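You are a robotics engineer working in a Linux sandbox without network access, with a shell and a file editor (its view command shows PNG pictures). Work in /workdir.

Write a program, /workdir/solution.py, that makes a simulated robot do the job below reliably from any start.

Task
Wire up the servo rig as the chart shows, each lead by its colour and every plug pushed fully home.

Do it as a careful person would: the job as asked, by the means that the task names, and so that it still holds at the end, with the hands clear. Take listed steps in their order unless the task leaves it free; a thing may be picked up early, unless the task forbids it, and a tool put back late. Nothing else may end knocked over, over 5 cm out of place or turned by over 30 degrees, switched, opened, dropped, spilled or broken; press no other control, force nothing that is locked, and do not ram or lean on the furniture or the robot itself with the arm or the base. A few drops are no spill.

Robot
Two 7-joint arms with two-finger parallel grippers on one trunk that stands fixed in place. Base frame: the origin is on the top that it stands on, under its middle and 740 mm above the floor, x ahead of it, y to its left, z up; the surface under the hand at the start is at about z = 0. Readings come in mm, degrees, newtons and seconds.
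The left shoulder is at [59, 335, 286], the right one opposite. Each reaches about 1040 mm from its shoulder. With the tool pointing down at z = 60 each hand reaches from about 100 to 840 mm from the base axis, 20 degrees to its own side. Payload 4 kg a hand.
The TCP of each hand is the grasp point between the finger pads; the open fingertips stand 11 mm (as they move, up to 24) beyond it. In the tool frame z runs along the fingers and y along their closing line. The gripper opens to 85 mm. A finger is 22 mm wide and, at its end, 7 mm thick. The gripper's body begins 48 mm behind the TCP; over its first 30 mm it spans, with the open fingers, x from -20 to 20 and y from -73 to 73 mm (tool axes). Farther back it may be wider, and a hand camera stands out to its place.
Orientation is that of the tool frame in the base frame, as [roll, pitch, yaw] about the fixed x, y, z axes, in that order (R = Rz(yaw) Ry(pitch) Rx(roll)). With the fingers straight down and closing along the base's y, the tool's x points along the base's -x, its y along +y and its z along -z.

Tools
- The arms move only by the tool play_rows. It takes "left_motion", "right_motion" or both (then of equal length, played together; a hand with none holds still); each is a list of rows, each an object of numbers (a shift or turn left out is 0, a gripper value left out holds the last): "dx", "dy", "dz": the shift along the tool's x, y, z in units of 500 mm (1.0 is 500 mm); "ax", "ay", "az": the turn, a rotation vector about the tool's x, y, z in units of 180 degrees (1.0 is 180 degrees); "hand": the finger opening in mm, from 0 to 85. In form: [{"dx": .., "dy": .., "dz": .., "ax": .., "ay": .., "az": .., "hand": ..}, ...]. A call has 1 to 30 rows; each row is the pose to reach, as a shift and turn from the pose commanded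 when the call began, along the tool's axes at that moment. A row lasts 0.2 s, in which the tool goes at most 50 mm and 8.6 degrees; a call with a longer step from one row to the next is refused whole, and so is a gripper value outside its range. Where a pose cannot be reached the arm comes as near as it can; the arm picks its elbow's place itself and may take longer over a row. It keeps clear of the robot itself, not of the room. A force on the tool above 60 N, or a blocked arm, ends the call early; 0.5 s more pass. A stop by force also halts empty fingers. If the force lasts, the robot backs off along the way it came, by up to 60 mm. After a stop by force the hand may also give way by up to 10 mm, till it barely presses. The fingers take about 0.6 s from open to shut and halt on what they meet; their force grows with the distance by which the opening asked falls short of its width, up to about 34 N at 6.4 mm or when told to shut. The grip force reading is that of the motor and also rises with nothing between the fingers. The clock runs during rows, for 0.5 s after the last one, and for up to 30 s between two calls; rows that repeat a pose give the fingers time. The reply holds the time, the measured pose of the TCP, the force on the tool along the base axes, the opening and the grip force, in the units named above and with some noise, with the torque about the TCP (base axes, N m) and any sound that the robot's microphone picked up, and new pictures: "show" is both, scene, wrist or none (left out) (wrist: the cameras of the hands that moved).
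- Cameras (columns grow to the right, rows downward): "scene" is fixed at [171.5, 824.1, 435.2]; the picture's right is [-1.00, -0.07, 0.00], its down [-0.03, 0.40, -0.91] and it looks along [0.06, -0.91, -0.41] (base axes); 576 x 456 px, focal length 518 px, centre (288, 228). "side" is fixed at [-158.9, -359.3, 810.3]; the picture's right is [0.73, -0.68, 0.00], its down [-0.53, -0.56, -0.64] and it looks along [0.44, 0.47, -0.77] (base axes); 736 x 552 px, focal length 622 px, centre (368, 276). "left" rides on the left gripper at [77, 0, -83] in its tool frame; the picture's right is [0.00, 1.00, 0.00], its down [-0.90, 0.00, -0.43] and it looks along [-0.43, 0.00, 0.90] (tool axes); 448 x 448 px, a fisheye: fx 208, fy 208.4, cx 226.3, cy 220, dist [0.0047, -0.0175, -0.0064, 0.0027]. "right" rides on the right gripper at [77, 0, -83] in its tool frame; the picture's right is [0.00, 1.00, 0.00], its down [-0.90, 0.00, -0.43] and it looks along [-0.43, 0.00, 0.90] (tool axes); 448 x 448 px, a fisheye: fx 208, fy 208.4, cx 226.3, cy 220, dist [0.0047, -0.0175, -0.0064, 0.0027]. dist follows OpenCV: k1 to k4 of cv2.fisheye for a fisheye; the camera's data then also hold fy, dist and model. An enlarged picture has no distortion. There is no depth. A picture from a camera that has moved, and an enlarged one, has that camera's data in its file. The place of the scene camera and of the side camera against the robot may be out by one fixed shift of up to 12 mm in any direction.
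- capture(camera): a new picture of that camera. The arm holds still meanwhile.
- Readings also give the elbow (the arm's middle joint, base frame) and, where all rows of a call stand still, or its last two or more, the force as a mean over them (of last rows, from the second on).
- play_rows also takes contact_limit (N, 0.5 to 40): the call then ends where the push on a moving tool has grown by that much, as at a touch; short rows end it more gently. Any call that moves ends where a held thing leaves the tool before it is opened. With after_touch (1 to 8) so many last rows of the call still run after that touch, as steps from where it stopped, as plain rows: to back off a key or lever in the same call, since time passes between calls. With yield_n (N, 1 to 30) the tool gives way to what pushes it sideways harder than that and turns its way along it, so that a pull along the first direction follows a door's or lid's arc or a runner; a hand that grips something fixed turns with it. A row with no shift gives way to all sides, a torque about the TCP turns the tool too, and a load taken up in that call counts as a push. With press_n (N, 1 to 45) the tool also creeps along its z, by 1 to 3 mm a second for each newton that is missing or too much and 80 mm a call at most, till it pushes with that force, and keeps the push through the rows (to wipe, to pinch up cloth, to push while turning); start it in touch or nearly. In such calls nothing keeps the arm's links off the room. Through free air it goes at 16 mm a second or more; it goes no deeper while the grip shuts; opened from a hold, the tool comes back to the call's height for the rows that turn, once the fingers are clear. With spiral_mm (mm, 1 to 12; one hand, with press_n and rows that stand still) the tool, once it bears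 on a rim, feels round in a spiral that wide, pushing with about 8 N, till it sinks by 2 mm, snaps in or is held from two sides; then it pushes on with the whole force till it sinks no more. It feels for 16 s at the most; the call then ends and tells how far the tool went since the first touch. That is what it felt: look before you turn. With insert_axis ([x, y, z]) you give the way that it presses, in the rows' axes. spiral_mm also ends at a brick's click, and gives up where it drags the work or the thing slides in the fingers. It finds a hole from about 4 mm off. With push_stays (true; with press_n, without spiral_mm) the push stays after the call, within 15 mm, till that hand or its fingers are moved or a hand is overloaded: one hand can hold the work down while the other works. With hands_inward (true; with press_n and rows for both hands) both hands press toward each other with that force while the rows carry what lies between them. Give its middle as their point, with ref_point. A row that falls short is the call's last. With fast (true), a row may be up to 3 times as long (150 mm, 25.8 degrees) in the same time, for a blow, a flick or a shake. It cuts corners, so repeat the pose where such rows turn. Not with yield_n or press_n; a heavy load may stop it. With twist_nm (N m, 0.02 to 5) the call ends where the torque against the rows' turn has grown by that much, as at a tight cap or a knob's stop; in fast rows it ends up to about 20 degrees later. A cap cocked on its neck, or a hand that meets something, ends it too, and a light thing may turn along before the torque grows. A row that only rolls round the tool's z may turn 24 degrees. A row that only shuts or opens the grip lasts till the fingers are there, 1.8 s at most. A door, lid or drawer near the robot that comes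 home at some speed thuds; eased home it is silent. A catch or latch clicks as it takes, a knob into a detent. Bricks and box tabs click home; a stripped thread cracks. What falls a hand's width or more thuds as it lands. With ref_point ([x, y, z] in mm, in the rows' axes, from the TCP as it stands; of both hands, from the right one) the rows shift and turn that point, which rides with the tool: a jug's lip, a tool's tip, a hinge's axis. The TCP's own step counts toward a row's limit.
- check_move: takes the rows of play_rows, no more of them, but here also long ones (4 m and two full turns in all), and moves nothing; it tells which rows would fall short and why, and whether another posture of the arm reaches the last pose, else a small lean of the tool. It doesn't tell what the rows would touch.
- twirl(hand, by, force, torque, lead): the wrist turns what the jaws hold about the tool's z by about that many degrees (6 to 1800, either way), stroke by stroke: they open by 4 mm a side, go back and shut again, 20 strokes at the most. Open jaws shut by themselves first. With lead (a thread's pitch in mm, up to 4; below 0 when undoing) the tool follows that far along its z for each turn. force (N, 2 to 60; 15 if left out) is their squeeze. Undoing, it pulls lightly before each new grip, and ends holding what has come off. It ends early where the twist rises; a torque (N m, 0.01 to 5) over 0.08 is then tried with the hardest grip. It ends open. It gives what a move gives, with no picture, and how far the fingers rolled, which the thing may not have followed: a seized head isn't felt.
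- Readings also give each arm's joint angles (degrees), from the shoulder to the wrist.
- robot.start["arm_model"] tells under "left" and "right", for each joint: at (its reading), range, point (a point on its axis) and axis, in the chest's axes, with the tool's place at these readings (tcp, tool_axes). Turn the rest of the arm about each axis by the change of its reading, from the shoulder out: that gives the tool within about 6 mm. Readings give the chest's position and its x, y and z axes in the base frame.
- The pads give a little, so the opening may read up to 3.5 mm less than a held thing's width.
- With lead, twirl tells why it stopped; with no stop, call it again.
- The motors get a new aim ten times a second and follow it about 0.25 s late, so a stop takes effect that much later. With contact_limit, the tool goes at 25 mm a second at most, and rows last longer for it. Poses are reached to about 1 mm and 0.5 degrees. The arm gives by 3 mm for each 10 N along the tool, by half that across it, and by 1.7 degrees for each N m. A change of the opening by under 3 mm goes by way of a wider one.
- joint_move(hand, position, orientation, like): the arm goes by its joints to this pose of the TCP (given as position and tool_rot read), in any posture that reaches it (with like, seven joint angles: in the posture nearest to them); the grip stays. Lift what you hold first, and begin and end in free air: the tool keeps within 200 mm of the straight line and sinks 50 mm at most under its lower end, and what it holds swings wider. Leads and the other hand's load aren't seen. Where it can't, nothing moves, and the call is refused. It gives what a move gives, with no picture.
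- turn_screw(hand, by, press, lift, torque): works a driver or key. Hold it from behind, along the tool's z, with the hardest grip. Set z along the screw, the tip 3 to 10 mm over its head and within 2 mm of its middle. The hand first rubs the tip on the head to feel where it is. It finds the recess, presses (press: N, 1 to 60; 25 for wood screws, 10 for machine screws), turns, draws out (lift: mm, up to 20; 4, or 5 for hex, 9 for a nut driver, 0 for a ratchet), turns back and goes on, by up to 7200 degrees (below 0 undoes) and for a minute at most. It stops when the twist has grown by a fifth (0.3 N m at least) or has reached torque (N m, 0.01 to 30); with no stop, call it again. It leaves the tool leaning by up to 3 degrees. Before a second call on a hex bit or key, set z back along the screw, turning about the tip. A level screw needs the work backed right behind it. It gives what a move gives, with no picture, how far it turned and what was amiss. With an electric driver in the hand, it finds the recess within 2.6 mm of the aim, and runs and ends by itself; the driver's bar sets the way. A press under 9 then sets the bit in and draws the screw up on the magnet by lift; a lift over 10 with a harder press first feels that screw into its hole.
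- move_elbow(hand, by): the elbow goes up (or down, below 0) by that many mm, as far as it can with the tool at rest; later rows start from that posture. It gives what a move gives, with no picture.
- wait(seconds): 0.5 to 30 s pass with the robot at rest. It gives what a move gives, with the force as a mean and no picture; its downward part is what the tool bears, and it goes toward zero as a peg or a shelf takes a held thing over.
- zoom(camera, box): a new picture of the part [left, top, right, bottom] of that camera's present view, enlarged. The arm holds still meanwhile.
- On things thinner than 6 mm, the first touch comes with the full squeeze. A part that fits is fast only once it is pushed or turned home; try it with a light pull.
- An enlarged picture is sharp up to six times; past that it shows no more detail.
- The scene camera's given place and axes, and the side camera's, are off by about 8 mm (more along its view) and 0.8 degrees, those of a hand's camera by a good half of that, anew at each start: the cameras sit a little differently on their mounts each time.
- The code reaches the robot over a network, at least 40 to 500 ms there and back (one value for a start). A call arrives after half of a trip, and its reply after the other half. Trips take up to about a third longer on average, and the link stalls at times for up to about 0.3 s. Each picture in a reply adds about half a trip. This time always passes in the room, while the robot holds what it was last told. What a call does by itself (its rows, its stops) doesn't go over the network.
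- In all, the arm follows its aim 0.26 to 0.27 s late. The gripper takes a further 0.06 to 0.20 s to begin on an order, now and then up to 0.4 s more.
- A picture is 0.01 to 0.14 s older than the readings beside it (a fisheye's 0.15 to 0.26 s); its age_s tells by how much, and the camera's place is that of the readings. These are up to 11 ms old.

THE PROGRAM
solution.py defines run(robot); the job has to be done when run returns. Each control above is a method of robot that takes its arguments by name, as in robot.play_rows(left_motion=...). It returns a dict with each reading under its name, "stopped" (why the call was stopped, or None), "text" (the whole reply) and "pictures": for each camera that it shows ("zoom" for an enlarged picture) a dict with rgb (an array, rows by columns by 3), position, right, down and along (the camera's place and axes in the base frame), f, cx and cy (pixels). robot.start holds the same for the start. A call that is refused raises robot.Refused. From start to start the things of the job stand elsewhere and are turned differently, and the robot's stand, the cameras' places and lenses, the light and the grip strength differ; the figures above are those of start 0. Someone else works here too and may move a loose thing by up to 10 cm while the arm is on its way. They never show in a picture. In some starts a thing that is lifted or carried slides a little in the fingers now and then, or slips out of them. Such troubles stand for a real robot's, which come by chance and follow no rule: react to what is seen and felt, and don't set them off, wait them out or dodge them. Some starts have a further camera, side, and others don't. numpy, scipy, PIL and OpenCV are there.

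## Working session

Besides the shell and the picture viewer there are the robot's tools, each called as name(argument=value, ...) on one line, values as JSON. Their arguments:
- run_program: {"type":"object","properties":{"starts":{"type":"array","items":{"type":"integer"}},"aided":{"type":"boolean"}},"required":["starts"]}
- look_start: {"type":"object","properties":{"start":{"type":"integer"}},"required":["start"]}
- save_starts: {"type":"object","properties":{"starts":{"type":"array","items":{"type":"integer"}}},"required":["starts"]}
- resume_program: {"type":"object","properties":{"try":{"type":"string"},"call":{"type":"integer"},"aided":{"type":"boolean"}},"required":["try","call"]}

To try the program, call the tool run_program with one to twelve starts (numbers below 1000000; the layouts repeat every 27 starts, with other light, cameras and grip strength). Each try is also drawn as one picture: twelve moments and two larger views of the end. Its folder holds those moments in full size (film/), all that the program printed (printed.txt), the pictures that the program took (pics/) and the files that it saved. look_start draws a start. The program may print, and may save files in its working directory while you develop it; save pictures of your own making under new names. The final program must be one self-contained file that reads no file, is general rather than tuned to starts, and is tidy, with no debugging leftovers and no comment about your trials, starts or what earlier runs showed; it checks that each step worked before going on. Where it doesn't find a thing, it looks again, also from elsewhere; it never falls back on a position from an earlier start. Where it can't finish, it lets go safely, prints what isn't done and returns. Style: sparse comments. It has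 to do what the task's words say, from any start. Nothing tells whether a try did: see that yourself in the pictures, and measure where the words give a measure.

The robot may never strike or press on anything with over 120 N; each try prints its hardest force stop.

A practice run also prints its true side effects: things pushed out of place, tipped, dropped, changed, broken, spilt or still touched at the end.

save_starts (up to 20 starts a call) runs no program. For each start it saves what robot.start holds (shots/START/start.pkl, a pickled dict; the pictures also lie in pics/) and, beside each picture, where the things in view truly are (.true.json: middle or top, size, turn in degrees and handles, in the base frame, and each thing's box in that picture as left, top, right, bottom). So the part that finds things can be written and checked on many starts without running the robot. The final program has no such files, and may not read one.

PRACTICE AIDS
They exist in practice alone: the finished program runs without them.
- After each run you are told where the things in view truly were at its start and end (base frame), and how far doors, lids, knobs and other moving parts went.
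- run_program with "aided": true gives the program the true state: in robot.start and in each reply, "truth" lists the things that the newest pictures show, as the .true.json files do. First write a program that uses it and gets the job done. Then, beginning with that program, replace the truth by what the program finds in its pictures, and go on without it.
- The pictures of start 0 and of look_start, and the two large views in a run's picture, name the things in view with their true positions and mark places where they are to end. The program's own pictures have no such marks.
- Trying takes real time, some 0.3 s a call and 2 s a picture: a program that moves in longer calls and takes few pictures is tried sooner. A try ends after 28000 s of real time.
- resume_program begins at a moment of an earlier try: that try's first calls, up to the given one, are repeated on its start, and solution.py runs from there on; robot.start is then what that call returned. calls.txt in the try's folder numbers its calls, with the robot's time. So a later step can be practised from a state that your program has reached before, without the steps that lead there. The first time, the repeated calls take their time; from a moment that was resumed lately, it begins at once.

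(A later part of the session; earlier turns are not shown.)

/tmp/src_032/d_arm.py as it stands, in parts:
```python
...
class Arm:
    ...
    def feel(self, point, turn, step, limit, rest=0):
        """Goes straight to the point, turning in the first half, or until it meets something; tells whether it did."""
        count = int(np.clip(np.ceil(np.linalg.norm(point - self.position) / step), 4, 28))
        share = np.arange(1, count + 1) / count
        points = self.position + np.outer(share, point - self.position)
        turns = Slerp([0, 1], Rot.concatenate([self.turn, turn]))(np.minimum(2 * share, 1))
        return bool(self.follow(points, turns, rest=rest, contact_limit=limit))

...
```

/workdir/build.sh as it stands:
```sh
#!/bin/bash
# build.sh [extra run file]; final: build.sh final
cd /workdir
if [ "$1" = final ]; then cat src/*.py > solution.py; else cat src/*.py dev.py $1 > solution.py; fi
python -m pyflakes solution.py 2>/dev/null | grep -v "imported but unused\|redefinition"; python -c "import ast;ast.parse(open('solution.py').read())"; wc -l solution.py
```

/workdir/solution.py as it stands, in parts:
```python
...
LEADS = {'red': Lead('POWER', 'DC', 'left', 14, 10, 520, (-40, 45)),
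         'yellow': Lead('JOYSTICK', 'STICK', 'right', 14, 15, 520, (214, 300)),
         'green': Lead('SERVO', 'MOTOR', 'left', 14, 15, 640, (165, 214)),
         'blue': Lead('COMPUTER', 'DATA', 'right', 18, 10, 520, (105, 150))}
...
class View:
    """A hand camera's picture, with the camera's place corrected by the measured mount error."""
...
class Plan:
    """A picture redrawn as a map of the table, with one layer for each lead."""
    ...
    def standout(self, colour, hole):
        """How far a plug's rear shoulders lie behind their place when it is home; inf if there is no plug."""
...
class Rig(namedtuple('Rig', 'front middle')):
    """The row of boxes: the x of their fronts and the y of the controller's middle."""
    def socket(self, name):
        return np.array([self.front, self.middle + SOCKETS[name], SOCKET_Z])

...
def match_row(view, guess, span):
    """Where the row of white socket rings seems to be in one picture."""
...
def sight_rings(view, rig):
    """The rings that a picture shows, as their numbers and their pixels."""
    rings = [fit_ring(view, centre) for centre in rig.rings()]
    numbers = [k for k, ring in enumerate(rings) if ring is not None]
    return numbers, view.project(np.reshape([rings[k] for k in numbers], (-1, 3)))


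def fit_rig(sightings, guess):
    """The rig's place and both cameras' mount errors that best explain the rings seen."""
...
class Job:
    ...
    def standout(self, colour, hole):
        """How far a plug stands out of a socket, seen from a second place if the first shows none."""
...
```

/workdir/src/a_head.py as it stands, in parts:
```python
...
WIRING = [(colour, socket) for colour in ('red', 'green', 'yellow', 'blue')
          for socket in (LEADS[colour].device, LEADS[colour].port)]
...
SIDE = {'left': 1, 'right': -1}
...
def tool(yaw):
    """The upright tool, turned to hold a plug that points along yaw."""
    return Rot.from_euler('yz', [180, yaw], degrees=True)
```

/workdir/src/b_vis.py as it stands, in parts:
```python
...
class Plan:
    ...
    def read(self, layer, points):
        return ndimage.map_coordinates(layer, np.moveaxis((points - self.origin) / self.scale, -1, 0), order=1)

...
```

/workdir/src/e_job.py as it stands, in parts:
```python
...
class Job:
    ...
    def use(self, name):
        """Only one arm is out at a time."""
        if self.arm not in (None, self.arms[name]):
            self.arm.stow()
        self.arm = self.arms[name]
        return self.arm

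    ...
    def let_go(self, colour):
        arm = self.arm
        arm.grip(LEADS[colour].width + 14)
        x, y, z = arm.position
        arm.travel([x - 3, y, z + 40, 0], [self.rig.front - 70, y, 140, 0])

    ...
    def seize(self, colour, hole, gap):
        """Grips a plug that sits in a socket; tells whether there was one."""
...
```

```bash
cd /workdir && cat > so.py <<'E'
"""offline: calibration + standout readings of the final looks of a run"""
import sys,glob,json,cv2,numpy as np,re
from multiprocessing import Pool
import solution as S
def load(f):
    p=json.load(open(f[:-4]+'.json')); p['rgb']=cv2.imread(f)[...,::-1].copy(); return p
num=lambda f:int(f.split('/')[-1].split('_')[0])
def calib(d):
    fs=sorted([f for f in glob.glob(d+'/pics/*.png') if num(f)>0 and 'zoom' not in f],key=num)[:9]
    guess=S.match_row(S.View(load(fs[0])),S.Rig(430,0),150); si=[]
    for f in fs[1:]:
        v=S.View(load(f)); si.append(('left' if 'left' in f else 'right',v.pic,*S.sight_rings(v,S.match_row(v,guess,18))))
    return S.fit_rig(si,guess),si
def looks(d,rig):
    out=[]
    for f in sorted(glob.glob(d+'/pics/*_zoom.png'),key=num):
        p=load(f); x,y,z=p['position']
        if abs(z-223)<6 and abs(x-(rig.front-107))<8:
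            for c,s in S.WIRING:
                if abs(y-rig.socket(s)[1])<8: out.append((num(f),c,s,p))
    return out
def one(d):
    (rig,m),si=calib(d); out=[]
    for n,c,s,p in looks(d,rig):
        hole=rig.socket(s)
        out.append((n,s,S.Plan(S.View(p,m[S.LEADS[c].arm]),rig,hole-[20,0,0],60,S.SOCKET_Z).standout(c,hole)))
    return d,rig,m,[len(x[2]) for x in si],out
if __name__=='__main__':
    ds=sum([sorted(glob.glob(f'runs/{a}*')) for a in sys.argv[1:]],[])
    with Pool(6) as P:
        for d,rig,m,n,out in P.imap(one,ds):
            last={}
            for _,s,g in out: last.setdefault(s,[]).append(round(float(g),1))
            print(d[5:],'front %.1f mid %.1f'%rig,n,' '.join(f'{s[:3]}{last.get(s)}'.replace(' ','') for c,s in S.WIRING),flush=True)
E
nproc; time python so.py 036 037 038
```

```text
2
036_start360991 front 445.6 mid 40.2 [1, 5, 4, 3, 2, 5, 4, 6] POW[0.4] DC[0.2] SER[inf,0.1] MOT[-0.4] JOY[1.6,1.6] STI[1.7,1.4] COM[1.0,0.7] DAT[1.1,1.0]
036_start452199 front 445.4 mid 40.2 [3, 4, 6, 4, 2, 5, 6, 3] POW[-0.9] DC[-0.4] SER[-0.8] MOT[-0.6] JOY[0.5] STI[0.1] COM[0.4] DAT[-0.1]
036_start603948 front 444.6 mid -59.9 [1, 4, 6, 6, 2, 5, 6, 4] POW[-0.1] DC[0.8] SER[1.5,0.9] MOT[0.8] JOY[-0.4] STI[-0.4] COM[-1.1] DAT[inf,-1.0]
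036_start686097 front 394.3 mid 40.0 [4, 5, 5, 5, 2, 5, 6, 6] POW[-0.3] DC[-0.1] SER[-0.3] MOT[-0.0] JOY[0.1] STI[-0.1] COM[-0.2] DAT[-0.2]
036_start711864 front 445.0 mid -59.9 [3, 5, 6, 6, 2, 5, 5, 6] POW[-0.6] DC[-0.4] SER[-0.6] MOT[-0.4] JOY[-0.2] STI[-0.2] COM[-0.2] DAT[-0.8]
036_start745853 front 394.3 mid -10.0 [3, 5, 5, 3, 4, 5, 6, 6] POW[-0.1] DC[0.2] SER[-0.2] MOT[0.9,0.2] JOY[-0.0] STI[-0.0] COM[-0.8] DAT[0.4]
036_start789596 front 444.4 mid 40.4 [2, 5, 4, 4, 3, 5, 6, 6] POW[0.6] DC[0.4] SER[0.1] MOT[-0.1] JOY[-0.1] STI[-0.1] COM[-0.4] DAT[-0.8]
036_start791264 front 445.5 mid 40.2 [3, 5, 6, 4, 1, 5, 6, 6] POW[-0.6] DC[-0.6] SER[-0.3] MOT[-0.4] JOY[-0.3] STI[-0.0] COM[-0.3] DAT[-0.2]
036_start838516 front 444.7 mid 39.4 [3, 6, 6, 4, 2, 6, 6, 5] POW[-0.1] DC[0.9,0.5] SER[-0.3] MOT[0.1] JOY[0.2] STI[0.0] COM[1.3,-0.1] DAT[-0.2]
036_start879505 front 444.8 mid 40.2 [4, 5, 6, 6, 1, 5, 6, 5] POW[0.4] DC[0.1] SER[0.7] MOT[0.5] JOY[-0.1] STI[-0.5] COM[-0.8] DAT[-1.0]
036_start951004 front 445.3 mid -9.6 [1, 5, 6, 5, 1, 5, 4, 3] POW[0.5] DC[0.4] SER[0.2] MOT[0.2] JOY[-0.4] STI[-0.4] COM[-0.1] DAT[-0.8]
036_start968820 front 445.4 mid 39.6 [4, 5, 5, 5, 3, 5, 6, 5] POW[0.1] DC[0.6] SER[0.2] MOT[1.0,0.2] JOY[-0.6] STI[-0.2] COM[-0.8] DAT[-0.2]
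037_start135398 front 445.2 mid 40.2 [1, 5, 6, 5, 4, 5, 6, 7] POW[-0.1] DC[-0.4] SER[-0.4] MOT[-0.4] JOY[1.1,1.0] STI[1.2,1.0] COM[0.8,1.0] DAT[0.7]
037_start167581 front 445.6 mid 40.0 [2, 5, 5, 3, 3, 5, 6, 3] POW[1.2,1.1] DC[1.2,1.1] SER[0.6] MOT[0.7] JOY[-0.8] STI[-0.4] COM[-0.8] DAT[-0.8]
037_start206295 front 444.5 mid -60.1 [3, 5, 6, 5, 3, 5, 6, 4] POW[0.6] DC[0.5] SER[0.5] MOT[0.9,0.6] JOY[-0.5] STI[-0.0] COM[-0.7] DAT[-0.4]
037_start263815 front 445.3 mid -59.9 [2, 5, 5, 3, 2, 5, 6, 3] POW[-0.5] DC[-1.5] SER[-0.4] MOT[-0.5] JOY[-0.0] STI[0.1] COM[-0.0] DAT[-0.1]
037_start366462 front 445.2 mid 40.1 [5, 5, 5, 2, 2, 5, 5, 5] POW[-0.2] DC[-0.1] SER[-0.2] MOT[-0.2] JOY[0.2] STI[0.6] COM[-0.1] DAT[0.3]
037_start564127 front 444.5 mid 39.8 [2, 5, 6, 3, 2, 4, 5, 5] POW[0.4] DC[0.4] SER[0.2] MOT[0.1] JOY[-0.1] STI[0.4] COM[0.2] DAT[0.2]
037_start642667 front 444.2 mid 39.9 [4, 5, 6, 2, 2, 5, 5, 5] POW[-0.4] DC[-0.4] SER[-0.6] MOT[-0.4] JOY[-0.4] STI[-0.4] COM[-0.8] DAT[-0.3]
037_start653863 front 445.4 mid 40.4 [2, 5, 6, 3, 0, 5, 5, 5] POW[-0.3] DC[-0.0] SER[-0.0] MOT[-0.0] JOY[-0.1] STI[-0.4] COM[-0.4] DAT[-0.6]
037_start721439 front 445.4 mid -60.0 [2, 4, 4, 5, 2, 5, 6, 6] POW[-0.1] DC[-0.1] SER[-0.1] MOT[-0.2] JOY[-0.5] STI[0.0] COM[-0.6] DAT[-0.2]
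037_start809369 front 444.9 mid 40.2 [3, 5, 6, 4, 4, 5, 6, 5] POW[0.2] DC[-0.4] SER[-0.4] MOT[-0.4] JOY[0.1] STI[0.1] COM[0.1] DAT[-0.4]
037_start836903 front 444.9 mid 40.0 [5, 5, 6, 4, 3, 5, 5, 6] POW[0.1] DC[0.2] SER[0.2] MOT[0.4] JOY[0.4] STI[0.0] COM[0.6] DAT[0.0]
037_start862205 front 395.5 mid 39.9 [3, 5, 6, 5, 3, 5, 6, 4] POW[-0.3] DC[-0.4] SER[inf,-0.3] MOT[-0.1] JOY[0.2] STI[0.7] COM[0.2] DAT[0.3]
038_start177726 front 444.5 mid -60.2 [4, 4, 6, 4, 3, 5, 6, 3] POW[-0.5] DC[-0.4] SER[-0.3] MOT[-0.5] JOY[-0.1] STI[0.1] COM[-0.3] DAT[-0.2]
038_start199071 front 395.3 mid 40.3 [2, 5, 5, 3, 2, 5, 6, 4] POW[-0.2] DC[-0.1] SER[-0.1] MOT[-0.4] JOY[0.8] STI[1.0,0.9] COM[0.4] DAT[0.7]
038_start218271 front 444.8 mid 40.1 [0, 5, 6, 4, 3, 5, 6, 4] POW[0.4] DC[0.6] SER[0.1] MOT[0.2] JOY[0.1] STI[0.7] COM[0.0] DAT[-0.1]
038_start268484 front 444.9 mid -10.1 [1, 4, 6, 3, 1, 5, 5, 3] POW[0.5] DC[0.9,0.6] SER[0.6] MOT[0.4] JOY[-0.1] STI[0.1] COM[-0.3] DAT[-0.2]
038_start421518 front 395.9 mid -10.1 [1, 5, 6, 6, 3, 5, 3, 5] POW[2.0,2.0,2.2,2.0] DC[1.7,2.0,2.0,1.7] SER[1.7,2.2,1.7,1.9,2.2,1.7] MOT[1.7,1.7,1.7,1.9] JOY[-0.5,-0.4] STI[-0.5,-0.2] COM[-0.6,-0.6] DAT[-0.8,-0.8]
038_start458519 front 395.7 mid -9.6 [2, 5, 7, 7, 4, 5, 6, 4] POW[0.1] DC[0.5] SER[0.1] MOT[0.0] JOY[0.5] STI[0.1] COM[0.1] DAT[0.4]
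038_start484323 front 445.3 mid 40.2 [3, 5, 4, 4, 2, 6, 6, 6] POW[-0.4] DC[-0.1] SER[-1.0] MOT[-0.6] JOY[0.4] STI[0.4] COM[0.7] DAT[0.3]
038_start609095 front 444.5 mid 40.3 [5, 5, 6, 3, 3, 6, 6, 4] POW[0.9,0.9] DC[0.9,0.9] SER[0.9,0.9] MOT[0.9,0.8] JOY[-0.3] STI[-0.4] COM[-0.8] DAT[-0.7]
038_start650598 front 444.3 mid 40.3 [3, 4, 5, 5, 3, 5, 6, 3] POW[-0.0] DC[0.2] SER[inf,inf,-0.6] MOT[-0.3] JOY[1.4,0.1] STI[0.9,0.2] COM[0.5] DAT[-0.5]
038_start710892 front 444.3 mid -59.9 [4, 6, 6, 4, 4, 5, 6, 6] POW[-0.1] DC[-0.0] SER[0.1] MOT[0.2] JOY[-0.1] STI[0.1] COM[-0.4] DAT[-0.4]
038_start861598 front 445.1 mid 40.3 [3, 6, 6, 6, 2, 5, 6, 5] POW[0.6] DC[0.7] SER[0.7] MOT[0.5] JOY[-0.2] STI[-0.4] COM[-0.6] DAT[-0.6]
038_start973615 front 445.6 mid 40.3 [2, 6, 5, 6, 2, 5, 5, 2] POW[0.5] DC[0.5] SER[0.7] MOT[0.4] JOY[-0.1] STI[-0.1] COM[-0.6] DAT[-0.5]
real	0m53.120s
user	1m42.234s
sys	0m1.831s
```

```bash
cd /workdir && cp solution.py /tmp/solution_038.py && cat dev.py; cat exp5.py | head -60; python - <<'E'
import so
(rig,m),si=so.calib('runs/038_start650598'); print(rig,{k:v.round(3).tolist() for k,v in m.items()})
(rig,m),si=so.calib('runs/038_start421518'); print(rig,{k:v.round(3).tolist() for k,v in m.items()})
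E
```

```text
# ---- development only ----
import pickle, functools, time, traceback
np.set_printoptions(precision=1, suppress=True, linewidth=220)
_n, _calls, _truth = [0], [0], [None]
def log(*a):
    with open('log.txt', 'a') as f: print(*a, file=f)
_call = Link.call
def _logged(self, control, **kw):
    _calls[0] += 1
    try: r = _call(self, control, **kw)
    except Trouble as t:
        log(f'  #{_calls[0]} REFUSED', t); raise
    name = kw.get('hand') or kw.get('camera') or ('left' if 'left_motion' in kw else 'right')
    s = self.state
    if control in ('capture', 'zoom'):
        if name not in SIDE: return r
        _n[0] += 1; pic = r['pictures'][name if control == 'capture' else 'zoom']
        job = _job[0]
        pickle.dump(dict(pic=pic, arm=name, mount=job.arms[name].mount, rig=tuple(job.rig) if job.rig else None, truth=r.get('truth'), box=kw.get('box'),
                         state={k: v for k, v in s.items() if k not in ('pictures', 'arm_model', 'truth')}), open(f'k{_n[0]:03d}.pkl', 'wb'))
        log(f'  #{_calls[0]} [k{_n[0]:03d}]', name, control, kw.get('box', ''), r.get('heard', ''), ' '.join(
            f"{t['name'][0]}{[round(x) for x in t['centre']]}/{wrap(t['yaw'] + 90):.0f},{t['tilt']}" for t in r.get('truth') or [] if 'plug' in t['name']))
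    else:
        g = lambda w: np.array(s[f'{name}_{w}'])
        log(f'  #{_calls[0]} {s["clock"]:.0f}s {name[0]}', control if control != 'play_rows' else len(kw[name + '_motion']), g('position'), g('tool_rot').round(), 'F', g('ft_force').round(), 'o', g('opening'), g('grip_force'),
            'J', g('joint angles').round().astype(int), 'HEARD ' + r['heard'] if r.get('heard') else '', 'STOP ' + r['stopped'][:110] if r['stopped'] else '')
    return r
Link.call = _logged
def _short(v):
    if isinstance(v, Arm): return v.name
    if isinstance(v, Plug): return f'P({v.at[0]:.1f},{v.at[1]:.1f}/{v.yaw:.0f} {v.score:.2f})'
    if isinstance(v, (list, tuple)) and not isinstance(v, Rig): return '[' + ' '.join(map(_short, v[:6])) + ']'
    if isinstance(v, (Plan, View)) or callable(v): return type(v).__name__
    if isinstance(v, float): return f'{v:.2f}'
    return str(v)[:80].replace('\n', '')
def _trace(cls, name, enter=True):
    f = getattr(cls, name)
    @functools.wraps(f)
    def g(self, *a, **k):
        if enter: log('>', name, *map(_short, a))
        try: r = f(self, *a, **k)
        except Trouble as t:
            if not hasattr(t, 'logged'): log('!! TROUBLE in', name, t); t.logged = True
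            raise
        if r is not None: log('<', name, *([] if enter else map(_short, a)), '=', _short(r))
        return r
    setattr(cls, name, g)
_job = [None]
_init = Job.__init__
def _new(self, robot):
    _job[0] = self; _init(self, robot)
Job.__init__ = _new
for _name, _f in list(vars(Job).items()):
    if callable(_f) and not _name.startswith('_') and _name not in ('posts', 'lane', 'bay', 'close_up', 'use', 'missing', 'snapped', 'survey', 'attempt', 'work', 'loose', 'wire'): _trace(Job, _name)
for _name in ('plugs', 'pieces', 'room'):
    if hasattr(Plan, _name): _trace(Plan, _name, False)
def resumed(robot, run, name, wired=()):
    import glob
    K = [pickle.load(open(f, 'rb')) for f in sorted(glob.glob(f'/workdir/runs/{run}/k*.pkl'))]
    class R: pass
    r = R(); r.start = dict(robot.start); r.Refused = robot.Refused
    firsts = {n: next(k for k in K if k['arm'] == n and k['box'] is None) for n in SIDE}
    r.start['pictures'] = {n: firsts[n]['pic'] for n in SIDE}
    job = Job(r); job.link.robot = robot
    for n, a in job.arms.items():
        s = firsts[n]['state']
        a.first = firsts[n]['pic'], np.array(s[n + '_position']), Rot.from_euler('xyz', s[n + '_tool_rot'], degrees=True)
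        a.mount = [k for k in K if k['arm'] == n][-1]['mount']
        a.yaw = a.unwound(np.r_[a.position, direction(a.turn.apply([-1, 0, 0]))], a.bearing(a.position) + a.side * (179 - a.read('joint angles')[6]))[3]
    job.rig = Rig(*K[-1]['rig']); job.arm = job.arms[name]; job.wired = set(wired)
    job.expected = {c: [250, 0] for c in LEADS}
    return job
def true_plug(job, colour, tag=''):
    a = job.arm; r = job.link.robot.capture(camera=a.name)
    t = min([t for t in r['truth'] if colour + ' plug' in t['name']], key=lambda t: np.linalg.norm(t['centre'] - a.position))
    log('TRUE', tag, 'tilt', t['tilt'], 'yaw', round(wrap(t['yaw'] + 90)), 'at', np.array(t['centre']), 'in hand', a.turn.inv().apply(t['centre'] - a.position), 'tcp', a.position, 'F', a.read('ft_force'), a.read('opening'), a.read('grip_force'))
    return t
_grasp = Job.grasp
def _g(self, colour, plug, *a):
    h = _grasp(self, colour, plug, *a)
    if self.link.state.get('truth'):
        try: true_plug(self, colour, 'held')
        except ValueError: pass
    return h
Job.grasp = _g
PIN = {'blue': 10, 'green': 15, 'red': 10, 'yellow': 15}
def stow(a):
    a.move([330, a.side*330, 260], tool(a.side*20))
    a.cell.state = a.robot.joint_move(hand=a.name, position=[230, a.side*600, 140], orientation=[180, 0, 180+a.side*75], like=[-58, 18, 0, 127, 0, 35, 163])
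    a.yaw = a.side*75
def plugs(robot, a, colour=None):
    r = robot.capture(camera=a.name); a.last = r['pictures'][a.name]
    a.cell.state = dict(a.cell.state, truth=r['truth'])
    keep(a, a.last)
    P = [t for t in r['truth'] if 'plug' in t['name']]
    log(' '.join(f"{t['name'][0]}{[int(x) for x in t['centre']]}/{wrap(t['yaw']+90):.0f},{t['tilt']}" for t in P))
    return [t for t in P if colour is None or colour in t['name']]
def shot(robot, tag):
    for c in ('scene', 'side'):
        try:
            r = robot.capture(camera=c); cv2.imwrite(f'{tag}_{c}.png', r['pictures'][c]['rgb'][..., ::-1])
            log(tag, c, ' '.join(f"{t['name'][0]}{[int(x) for x in t['centre']]}/{wrap(t['yaw']+90):.0f},{t['tilt']}" for t in r['truth'] if 'plug' in t['name']))
        except robot.Refused: pass
def pick(robot, a, T, colour):
    yaw = wrap(T['yaw'] + 90); d = heading(yaw); pin = PIN[colour]
    c = np.array(T['centre']) + d * (T['size'][2] / 2 - pin - 16)
    travel(a, [c[0], c[1], 100, yaw], hand=28 + 4 * (colour == 'blue'), step=40)
    travel(a, [c[0], c[1], 42, yaw], rest=1)
    a.move([c[0], c[1], 24.8], tool(yaw), step=5, contact_limit=6)
    a.grip(0); st(a, ' grip')
    return c, yaw
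def lift(a, c, yaw, H):
    d = heading(yaw)
    travel(a, [*c[:2], 50, yaw], [*(c - 130 * d)[:2], 280, yaw], [*(c - 30 * d)[:2], H - 170, yaw], gentle=True)
    travel(a, [*(c - 30 * d)[:2], H, yaw], gentle=True, step=15)
def put(a, p):
    a.move([p[0], p[1], 25.5], step=5, contact_limit=6); a.grip(28); st(a, ' put')
    travel(a, [p[0], p[1], 120, a.yaw])
def lay(a, path, H, L):
    path = np.array(path, float)
    travel(a, [*path[0, :2], H, path[0, 2]], gentle=True); shot(a.robot, 'over')
    travel(a, [*path[0, :2], L - 10, path[0, 2]], gentle=True)
    s = np.r_[0, np.cumsum(np.linalg.norm(np.diff(path[:, :2], axis=0), axis=1))]
    travel(a, *[[x, y, np.interp(t, [0, s[-1]], [L - 10, 45]), w] for (x, y, w), t in zip(path[1:], s[1:])], step=25)
def lane(b, L):
    leg = (L - 130) / 2
    end = np.array([60, 330, 0]) + heading(b) * 570; w = b + 25
    h, r = heading(w), heading(w - 90)
    pts = [(end + 90 * r, 180), (end + 90 * r - leg * h, 180), (end + 77 * r - (leg + 32) * h, 135), (end + 45 * r - (leg + 45) * h, 90), (end + 13 * r - (leg + 32) * h, 45), (end - leg * h, 0), (end, 0)]
    return [[p[0], p[1], w + t] for p, t in pts]
def home(a):
    a.cell.state = a.robot.joint_move(hand=a.name, position=[230, a.side*600, 140], orientation=[180, 0, 180+a.side*75], like=[-58, 18, 0, 127, 0, 35, 163])
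    a.yaw = a.side*75; log('home', a.read('joint angles'), a.cell.state['clock'])
W = {'blue': 18, 'red': 14, 'green': 14, 'yellow': 14}
def pick2(robot, a, T, colour, light=1.0):
    yaw = wrap(T['yaw'] + 90); d = heading(yaw); pin = PIN[colour]
    c = np.array(T['centre']) + d * (T['size'][2] / 2 - pin - 16)
    
    travel(a, [c[0], c[1], 100, yaw], [c[0], c[1], 45, yaw], hand=W[colour] + 14, rest=1)
    a.move([c[0], c[1], 32], tool(yaw), step=5)
    a.grip(W[colour] - light, rest=1); st(a, ' light')
    a.move([c[0], c[1], 19], tool(yaw), step=3, contact_limit=25, rest=1); st(a, ' pressed')
    a.grip(0, rest=1); st(a, ' grip')
    travel(a, [c[0], c[1], 60, yaw], rest=1)
    P = plugs(robot, a, colour); t = min(P, key=lambda t: np.linalg.norm(t['centre'] - a.position))
Rig(front=np.float64(444.33819056045866), middle=np.float64(40.347200161401666)) {'left': [-0.98, 1.54, 4.058, -0.606, -0.061, 0.406], 'right': [-1.732, -5.297, -10.315, -0.256, -0.817, 0.478]}
Rig(front=np.float64(395.9469174390281), middle=np.float64(-10.110810509280036)) {'left': [-7.784, -3.291, 11.762, -0.316, 0.025, -0.092], 'right': [-2.366, 4.154, 7.337, -0.029, -0.405, -0.198]}
```

```bash
cd /workdir && cat > x.py <<'E'
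def run(robot):
    import glob, json
    d = '/workdir/runs/038_start650598/pics/'
    class R: pass
    r = R(); r.start = dict(robot.start); r.Refused = robot.Refused
    r.start['pictures'] = {n: robot.capture(camera=n)['pictures'][n] for n in SIDE}
    job = Job(r); job.link.robot = robot
    job.rig = Rig(444.34, 40.35)
    M = {'left': [-0.98, 1.54, 4.058, -0.606, -0.061, 0.406], 'right': [-1.732, -5.297, -10.315, -0.256, -0.817, 0.478]}
    for n, a in job.arms.items():
        a.mount, a.overhang, a.yaw = np.array(M[n]), job.rig.front, a.side * 75
    job.arm = job.arms['right']
    for colour, socket in WIRING[::-1]:
        arm, hole = job.use(LEADS[colour].arm), job.rig.socket(socket)
        gap = job.standout(colour, hole)
        job.seize(colour, hole, gap)
        arm.feel(arm.position + [gap + 14, 0, 0], tool(0), 2, 20)
        job.let_go(colour)
        print(socket, gap, job.standout(colour, hole))
E
./build.sh x.py
```

```text
968 solution.py
```

resume_program(try="038_start650598", call=354, aided=true)

```text
start 650598: the program ran to its end; ended at 855 s after 84 calls; force stops 0; side effects: none; picture: runs/039_start650598/film.png
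truly, at the start (base frame, mm): red lead middle [249.0, -166.0, 3.0]; red plug middle [207.0, -23.0, 7.0], turned 8.0 degrees; red plug middle [251.0, -17.0, 7.0], turned 8.0 degrees; yellow lead middle [193.0, 277.0, 3.0]; yellow plug middle [227.0, 130.0, 7.0], turned -158.0 degrees; yellow plug middle [268.0, 146.0, 7.0], turned -158.0 degrees; green lead middle [377.0, -228.0, 3.0]; green plug middle [373.0, -63.0, 7.0], turned 18.0 degrees; green plug middle [415.0, -49.0, 7.0], turned 18.0 degrees; blue lead middle [390.0, 333.0, 3.0]; blue plug middle [359.0, 195.0, 7.0], turned 162.0 degrees; blue plug middle [401.0, 182.0, 7.0], turned 162.0 degrees; purple t-shirt middle [617.0, 550.0, 345.0]; wiring chart middle [633.0, 56.0, 161.0], turned -92.0 degrees; light switch rocker middle [734.0, -450.0, 403.0], turned to 7.0 degrees (shut -7.0, open 7.0)
truly, at the end (base frame, mm): red lead middle [289.0, 182.0, 10.0]; red plug middle [431.0, 240.0, 30.0], turned -90.0 degrees; red plug middle [431.0, 130.0, 30.0], turned -90.0 degrees; yellow lead middle [294.0, -70.0, 10.0]; yellow plug middle [434.0, -160.0, 30.0], turned -90.0 degrees; yellow plug middle [433.0, 40.0, 30.0], turned -90.0 degrees; green lead middle [282.0, 188.0, 9.0]; green plug middle [433.0, 350.0, 30.0], turned -90.0 degrees; green plug middle [433.0, -5.0, 30.0], turned -90.0 degrees; blue lead middle [298.0, -179.0, 10.0]; blue plug middle [431.0, -275.0, 31.0], turned -90.0 degrees; blue plug middle [431.0, -50.0, 30.0], turned -90.0 degrees; wiring chart middle [633.0, 56.0, 161.0], turned -92.0 degrees; purple t-shirt middle [617.0, 550.0, 345.0]
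truly, parts that move: light switch rocker turns from -7 (shut) to 7 (open) degrees: 7 at the start, 7 to 7 on the way, 7 at the end
DATA 0.40707963267948966 0.15707963267948966
COMPUTER 0.40707963267948966 -0.09292036732051034
STICK 0.622173047639603 0.37217304763960307
JOYSTICK 0.622173047639603 0.37217304763960307
MOTOR -0.5056539047207939 -0.37782695236039693
SERVO -0.5056539047207939 -0.005653904720793856
DC -0.005653904720793856 -0.37782695236039693
POWER 0.24434609527920614 -0.005653904720793856
```

```bash
cd /workdir && cp /tmp/solution_038.py solution.py; cut -c1-230 runs/039_start650598/log.txt | sed 's/ J \[[^]]*\]//' | head -80; grep -c HEARD runs/039_start650598/log.txt
```

```text
> standout blue [444.3 -49.6  30. ]
  #1 731s r 18 [411.1 -50.  140.9] [-180.   -0.  180.] F [-0. -1.  0.] o 32.0 0.1  
  #2 [k001] right zoom [182, 159, 280, 257]  r[431, 240, 30]/0,91 r[431, 130, 29]/0,92 y[434, -160, 30]/0,90 y[433, 40, 30]/0,90 g[433, 350, 30]/0,89 g[433, -5, 30]/0,90 b[430, -275, 31]/-1,87 b[431, -50, 30]/0,90
< standout = 0.41
> seize blue [444.3 -49.6  30. ] 0.41
  #3 733s r 3 [426.7 -50.3  83.6] [ 180.    0. -180.] F [-0.  0. -1.] o 32.0 0.1  
  #4 736s r 10 [427.9 -48.6  44.9] [ 180.    0. -180.] F [-0.  1.  0.] o 32.0 0.1  
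  #5 737s r 1 [428.4 -49.5  45.3] [180.   0. 180.] F [ 1. -3. -0.] o 18.0 34.3  
< seize = True
  #6 739s r 8 [428.6 -49.4  45.4] [-179.   -0. -180.] F [ 1. -3.  2.] o 18.0 34.1  STOP stopped in row 8 (right hand): the force on the tool changed by as much as was asked; the commanded pose now l
> let_go blue
  #7 740s r 1 [429.2 -48.2  44.2] [ 180.    0. -180.] F [ 0. -0.  0.] o 32.3 0.0  
  #8 742s r 3 [374.2 -46.7 139.2] [ 180.    0. -180.] F [ 0. -0. -1.] o 32.3 0.0  
> standout blue [444.3 -49.6  30. ]
  #9 743s r 5 [413.5 -51.6 140.1] [-180.   -0.  180.] F [-0.  0. -1.] o 32.3 0.0  
  #10 [k002] right zoom [183, 156, 283, 256]  r[431, 240, 30]/0,91 r[431, 130, 29]/0,92 y[434, -160, 30]/0,90 y[433, 40, 30]/0,90 g[433, 350, 30]/0,89 g[433, -5, 30]/0,90 b[430, -275, 31]/-1,87 b[431, -50, 30]/0,90
< standout = 0.16
> standout blue [ 444.3 -274.6   30. ]
  #11 746s r 9 [ 413.6 -274.7  141.2] [ 180.    0. -180.] F [-0. -0. -0.] o 32.3 0.0  
  #12 [k003] right zoom [180, 155, 280, 255]  r[431, 240, 30]/0,91 r[431, 130, 29]/0,92 y[434, -160, 30]/0,90 y[433, 40, 30]/0,90 g[433, 350, 30]/0,89 g[433, -5, 30]/0,90 b[430, -275, 31]/-1,87 b[431, -50, 30]/0,90
< standout = 0.41
> seize blue [ 444.3 -274.6   30. ] 0.41
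  #13 748s r 3 [ 430.7 -275.6   84.6] [180.  -0. 180.] F [ 0. -0. -0.] o 32.3 0.0  
  #14 750s r 10 [ 424.7 -275.3   48.6] [-180.   -0.  180.] F [-0. -0. -0.] o 32.3 0.2  
  #15 752s r 1 [ 424.5 -274.7   48.2] [-180.    0.  180.] F [-0.  0.  0.] o 17.8 33.4  
< seize = True
  #16 754s r 8 [ 425.4 -275.2   48.6] [-180.   -1. -180.] F [-2.  1.  0.] o 17.8 33.8  STOP stopped in row 8 (right hand): the force on the tool changed by as much as was asked; the commanded pose n
> let_go blue
  #17 756s r 1 [ 425.5 -275.2   48.7] [ 180.   -0. -180.] F [-1. -0.  0.] o 31.9 0.1  
  #18 757s r 3 [ 374.3 -276.8  138.3] [-180.    0.  180.] F [ 0. -0. -0.] o 31.9 0.1  
> standout blue [ 444.3 -274.6   30. ]
  #19 758s r 5 [ 415.5 -274.8  139.8] [180.  -0. 180.] F [-0. -0. -1.] o 31.9 0.0  
  #20 [k004] right zoom [180, 155, 280, 255]  r[431, 240, 30]/0,91 r[431, 130, 29]/0,92 y[434, -160, 30]/0,90 y[433, 40, 30]/0,90 g[433, 350, 30]/0,89 g[433, -5, 30]/0,90 b[431, -275, 31]/0,87 b[431, -50, 30]/0,90
< standout = -0.09
> standout yellow [444.3  40.4  30. ]
  #21 762s r 11 [409.1  42.1 136.7] [ 180.    0. -180.] F [0. 1. 0.] o 28.1 0.1  
  #22 [k005] right zoom [179, 160, 279, 260]  r[431, 240, 30]/0,91 r[431, 130, 29]/0,92 y[434, -160, 30]/0,90 y[433, 40, 30]/0,90 g[433, 350, 30]/0,89 g[433, -5, 30]/0,90 b[431, -275, 31]/0,87 b[431, -50, 30]/0,90
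< standout = 0.62
> seize yellow [444.3  40.4  30. ] 0.62
  #23 763s r 3 [426.3  41.3  85.4] [180.  -0. 180.] F [-0. -0. -0.] o 28.1 0.1  
  #24 766s r 10 [427.5  40.   48.4] [ 180.   -0. -180.] F [-1.  0.  0.] o 28.1 0.1  
  #25 767s r 1 [427.7  40.1  48.8] [ 180.   -0. -180.] F [ 0. -0. -0.] o 14.0 34.2  
< seize = True
  #26 770s r 8 [427.8  40.2  48.9] [-180.   -0. -180.] F [-1. -1.  0.] o 14.0 33.4  STOP stopped in row 8 (right hand): the force on the tool changed by as much as was asked; the commanded pose now 
> let_go yellow
  #27 771s r 1 [427.4  40.8  48.4] [-180.    0. -180.] F [0. 0. 0.] o 28.0 0.1  
  #28 772s r 3 [373.9  43.4 140. ] [180.   0. 180.] F [0. 0. 1.] o 28.0 0.0  
> standout yellow [444.3  40.4  30. ]
  #29 774s r 5 [415.2  41.8 139.1] [-180.    0.  180.] F [-0.  1.  0.] o 28.0 0.0  
  #30 [k006] right zoom [180, 155, 280, 255]  r[431, 240, 30]/0,91 r[431, 130, 29]/0,92 y[434, -160, 30]/0,90 y[433, 40, 30]/0,90 g[433, 350, 30]/0,89 g[433, -5, 30]/0,90 b[431, -275, 31]/0,87 b[431, -50, 30]/0,90
< standout = 0.37
> standout yellow [ 444.3 -159.7   30. ]
  #31 777s r 9 [ 415.1 -162.4  140.6] [180.  -0. 180.] F [ 1. -0. -0.] o 28.0 0.1  
  #32 [k007] right zoom [182, 155, 282, 255]  r[431, 240, 30]/0,91 r[431, 130, 29]/0,92 y[434, -160, 30]/0,90 y[433, 40, 30]/0,90 g[433, 350, 30]/0,89 g[433, -5, 30]/0,90 b[431, -275, 31]/0,87 b[431, -50, 30]/0,90
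< standout = 0.62
> seize yellow [ 444.3 -159.7   30. ] 0.62
  #33 778s r 3 [ 427.2 -158.9   84.1] [ 180.   -0. -180.] F [-0.  0. -1.] o 28.0 0.1  
  #34 781s r 10 [ 426.9 -161.6   47.3] [-180.    0. -180.] F [ 0.  0. -1.] o 28.0 0.1  
  #35 782s r 1 [ 426.6 -160.2   47.2] [ 180.    0. -180.] F [-1.  3. -0.] o 13.9 34.0  
< seize = True
  #36 785s r 8 [ 426.7 -160.1   47.3] [-180.   -0. -180.] F [-1.  3. -1.] o 13.9 34.3  STOP stopped in row 8 (right hand): the force on the tool changed by as much as was asked; the commanded pose n
> let_go yellow
  #37 786s r 1 [ 426.6 -162.4   47.2] [-180.   -0.  180.] F [-0.  0.  0.] o 28.1 0.0  
  #38 787s r 3 [ 373.9 -163.4  141.5] [ 180.    0. -180.] F [ 0. -0. -0.] o 28.1 0.0  
> standout yellow [ 444.3 -159.7   30. ]
  #39 789s r 5 [ 414.7 -159.7  138.3] [ 180.   -0. -180.] F [1. 0. 0.] o 28.1 0.1  
  #40 [k008] right zoom [180, 156, 280, 256]  r[431, 240, 30]/0,91 r[431, 130, 29]/0,92 y[434, -160, 30]/0,90 y[433, 40, 30]/0,90 g[433, 350, 30]/0,89 g[433, -5, 30]/0,90 b[431, -275, 31]/0,87 b[431, -50, 30]/0,90
< standout = 0.37
  #41 791s r 7 [ 292.2 -331.6  224.9] [180.  -0. 135.] F [-0. -0. -1.] o 28.1 0.1  
  #42 794s r joint_move [ 229.9 -600.2  139.7] [180.  -0. 105.] F [ 1. -0.  1.] o 28.1 0.0  
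> standout green [444.3  -4.6  30. ]
  #43 798s l 19 [415.1  -3.7 138.1] [180.  -0. 180.] F [-1. -0. -0.] o 28.1 0.0  
  #44 [k009] left zoom [172, 143, 278, 249]  r[431, 240, 30]/0,91 r[431, 130, 29]/0,92 y[434, -160, 30]/0,90 y[433, 40, 30]/0,90 g[433, 350, 30]/0,89 g[433, -5, 30]/0,90 b[431, -275, 31]/0,87 b[431, -50, 30]/0,90
< standout = -0.51
> seize green [444.3  -4.6  30. ] -0.51
  #45 800s l 3 [427.1  -3.5  84.6] [180.  -0. 180.] F [ 0. -0.  0.] o 28.1 0.1  
  #46 802s l 10 [428.   -4.5  47.2] [-180.    0.  180.] F [ 0.  0. -1.] o 28.1 0.0  
  #47 804s l 1 [428.5  -4.9  47.7] [-180.    0. -180.] F [ 1. -0. -0.] o 14.1 34.2  
< seize = True
  #48 806s l 7 [428.7  -4.9  47.8] [180.  -0. 180.] F [-1.  1. -0.] o 14.1 33.4  STOP stopped in row 7 (left hand): the force on the tool changed by as much as was asked; the commanded pose now li
0
```

```bash
cd /workdir && grep -h "standout" runs/*/log.txt | grep "^<" | sed 's/.*= //' | python -c "
import sys,numpy as np
v=[]
for l in sys.stdin:
    try: v.append(float(l))
    except: pass
v=np.array(v); print(len(v), np.isinf(v).sum()); f=np.sort(v[np.isfinite(v)]); print(f[:5], f[-40:])"
grep -l "standout = [2-9]\.\|standout = 1[0-9]" runs/*/log.txt
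python - <<'E'
import glob,re,numpy as np
# how far short of the goal did pushes end, with and without a snap
S=[];N=[]
for f in sorted(glob.glob('/workdir/runs/03[2-5]*/log.txt')):
    L=open(f).read().split('\n')
    for i,l in enumerate(L):
        if l.startswith('> push'):
            g=float(re.findall(r'-?[\d.]+',l)[0]); j=i+1; seq=[]
            while j<len(L) and L[j].startswith('  #'):
                x=float(re.search(r'\[\s*(-?[\d.]+)',L[j]).group(1)); seq.append((round(g-x,1),'snap' in L[j].split('HEARD')[-1] and 'HEARD' in L[j])); j+=1
            (S if seq and seq[0][1] else N).append((f.split('/')[-2],seq))
a=np.array([s[0][0] for _,s in S]); print(len(a),np.percentile(a,[0,1,5,50,95,99,100]))
for n in N: print(n)
E
```

```text
1010 74
[-2.5  -2.01 -1.75 -1.5  -1.5 ] [ 1.37  1.49  1.49  1.5   1.5   1.5   1.62  1.62  1.62  1.87  1.99  2.25
  2.31  2.37  2.56  2.62  2.74  2.75  2.87  2.99  3.    3.5   3.75  4.12
  5.75  7.    7.37  7.58  7.62  8.25  8.63 10.71 12.   15.5  15.75 15.87
 15.87 15.98 15.99 16.35]
runs/030_start72407/log.txt
runs/031_start4001/log.txt
runs/031_start4032/log.txt
runs/031_start4063/log.txt
runs/031_start4094/log.txt
runs/031_start4125/log.txt
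runs/031_start4156/log.txt
runs/031_start4187/log.txt
runs/031_start4249/log.txt
runs/031_start4280/log.txt
runs/031_start4311/log.txt
runs/031_start4342/log.txt
runs/034_start616500/log.txt
349 [-5.    -4.552 -3.76  -1.8    0.3    0.952  1.5  ]
('032_start190818', [(11.2, False), (-1.3, True), (-1.3, False)])
('032_start190818', [(12.2, False), (-1.0, True), (-1.1, False)])
('032_start190818', [(1.7, False), (0.6, False), (0.3, False)])
('032_start190818', [(2.0, False), (1.4, False), (1.3, False)])
('032_start190818', [(1.5, False), (0.5, False), (0.3, False)])
('032_start190818', [(1.1, False), (0.1, False), (0.0, False)])
('032_start190818', [(1.2, False), (0.5, False), (0.4, False)])
('032_start190818', [(1.8, False), (0.6, False), (0.3, False)])
('032_start190818', [(1.5, False), (0.3, False), (0.3, False)])
('032_start190818', [(1.7, False), (0.7, False), (0.6, False)])
('032_start190818', [(1.3, False), (-0.7, False), (-1.2, False)])
('032_start190818', [(1.4, False), (-1.0, False), (-1.3, False)])
('032_start190818', [(2.1, False), (-0.3, False), (-0.7, False)])
('032_start190818', [(1.8, False), (-0.9, False), (-1.3, False)])
('032_start190818', [(2.8, False), (-1.3, False), (-1.9, False)])
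('032_start190818', [(1.3, False), (-0.9, False), (-1.3, False)])
('032_start190818', [(1.8, False), (-0.4, False), (-0.9, False)])
('032_start190818', [(2.5, False), (0.3, False), (0.0, False)])
('032_start190818', [(1.8, False), (-0.7, False), (-1.0, False)])
('032_start190818', [(0.8, False), (-0.8, False), (-1.2, False)])
('032_start190818', [(2.3, False), (0.7, False), (0.2, False)])
('032_start190818', [(1.7, False), (-1.9, False), (-2.2, False)])
('032_start190818', [(2.1, False), (-0.4, False), (-0.7, False)])
('032_start190818', [(1.5, False), (-1.0, False), (-1.2, False)])
('032_start190818', [(1.9, False), (-1.1, False), (-1.3, False)])
('032_start190818', [(1.7, False), (-0.9, False), (-1.3, False)])
('032_start190818', [(1.6, False), (-0.3, False), (-0.6, False)])
('032_start190818', [(2.0, False), (-0.8, False), (-1.2, False)])
('032_start190818', [(0.7, False), (-1.3, False), (-1.7, False)])
('032_start190818', [(1.4, False), (-1.4, False), (-1.7, False)])
('032_start190818', [(2.3, False), (1.9, False), (1.7, False)])
('032_start190818', [(1.3, False), (-0.9, False), (-1.1, False)])
('032_start190818', [(1.0, False), (-1.0, False), (-1.4, False)])
('032_start190818', [(1.0, False), (-0.6, False), (-0.9, False)])
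('032_start190818', [(2.1, False), (-1.9, False), (-2.7, False)])
('032_start190818', [(1.4, False), (-2.4, False), (-2.9, False)])
('032_start190818', [(1.2, False), (0.0, False), (-0.8, False)])
('032_start190818', [(1.4, False), (-2.5, False), (-2.9, True)])
('032_start532672', [(11.2, False), (-1.6, True), (-1.7, False)])
('032_start573340', [(7.9, False), (0.2, False), (-1.3, False)])
('032_start573340', [(10.9, False), (-3.0, True), (-3.5, False)])
('032_start808269', [(12.2, False), (-1.3, True), (-1.5, False)])
('032_start808269', [(12.2, False), (-1.7, True), (-1.8, False)])
('032_start808269', [(-2.4, False), (-3.7, True), (-4.0, False)])
('032_start844784', [(8.8, False), (-4.5, True), (-4.8, False)])
('032_start844784', [(11.2, False), (-3.1, True), (-3.3, False)])
('032_start884737', [(10.9, False), (-1.9, True), (-2.1, False)])
('033_start454439', [(1.9, False), (-3.2, True), (-3.5, False)])
('033_start786138', [(11.5, False), (-2.3, True), (-2.7, False)])
('033_start874182', [(12.2, False), (1.6, False), (0.3, True)])
('033_start874182', [(9.9, False), (-2.5, True), (-2.9, False)])
('033_start874182', [(11.1, False), (0.9, True), (0.8, False)])
('033_start973578', [(11.2, False), (3.6, False), (3.4, False)])
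('033_start973578', [(10.8, False), (-1.1, True), (-1.6, False)])
('033_start980838', [(9.9, False), (-3.3, True), (-3.7, False)])
('034_start250372', [(10.5, False), (-3.0, True), (-3.3, False)])
('034_start250372', [(11.8, False), (-1.4, True), (-1.8, False)])
('034_start345531', [(9.3, False), (-3.3, True), (-3.5, False)])
('034_start462298', [(12.0, False), (-0.4, True), (-0.6, False)])
('034_start616500', [(12.1, False), (-1.0, True), (-1.2, False)])
('034_start616500', [(6.4, False), (6.3, False), (-4.8, False)])
('034_start669311', [(11.1, False), (-3.0, True), (-3.3, False)])
('034_start669311', [(9.5, False), (-2.7, True), (-3.0, False)])
('034_start688594', [(1.8, False), (-1.5, False), (-3.4, False)])
('034_start688594', [(14.0, False), (-0.1, True), (-0.2, False)])
('035_start152545', [(9.3, False), (-3.2, True), (-3.5, False)])
('035_start193854', [(12.3, False), (3.0, False), (2.6, False)])
('035_start214724', [(11.4, False), (-1.5, True), (-1.6, False)])
('035_start226272', [(8.8, False), (-3.6, True), (-4.1, False)])
('035_start226272', [(10.0, False), (-2.8, True), (-3.1, False)])
('035_start226272', [(12.5, False), (-1.5, True), (-1.9, False)])
('035_start272125', [(12.4, False), (0.1, True), (-0.1, False)])
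('035_start403338', [(9.5, False), (-3.6, True), (-3.9, False)])
('035_start558673', [(9.5, False), (-3.2, True), (-3.5, False)])
('035_start621078', [(11.5, False), (-2.3, True), (-2.4, False)])
('035_start773077', [(9.4, False), (-4.1, True), (-4.5, False)])
```

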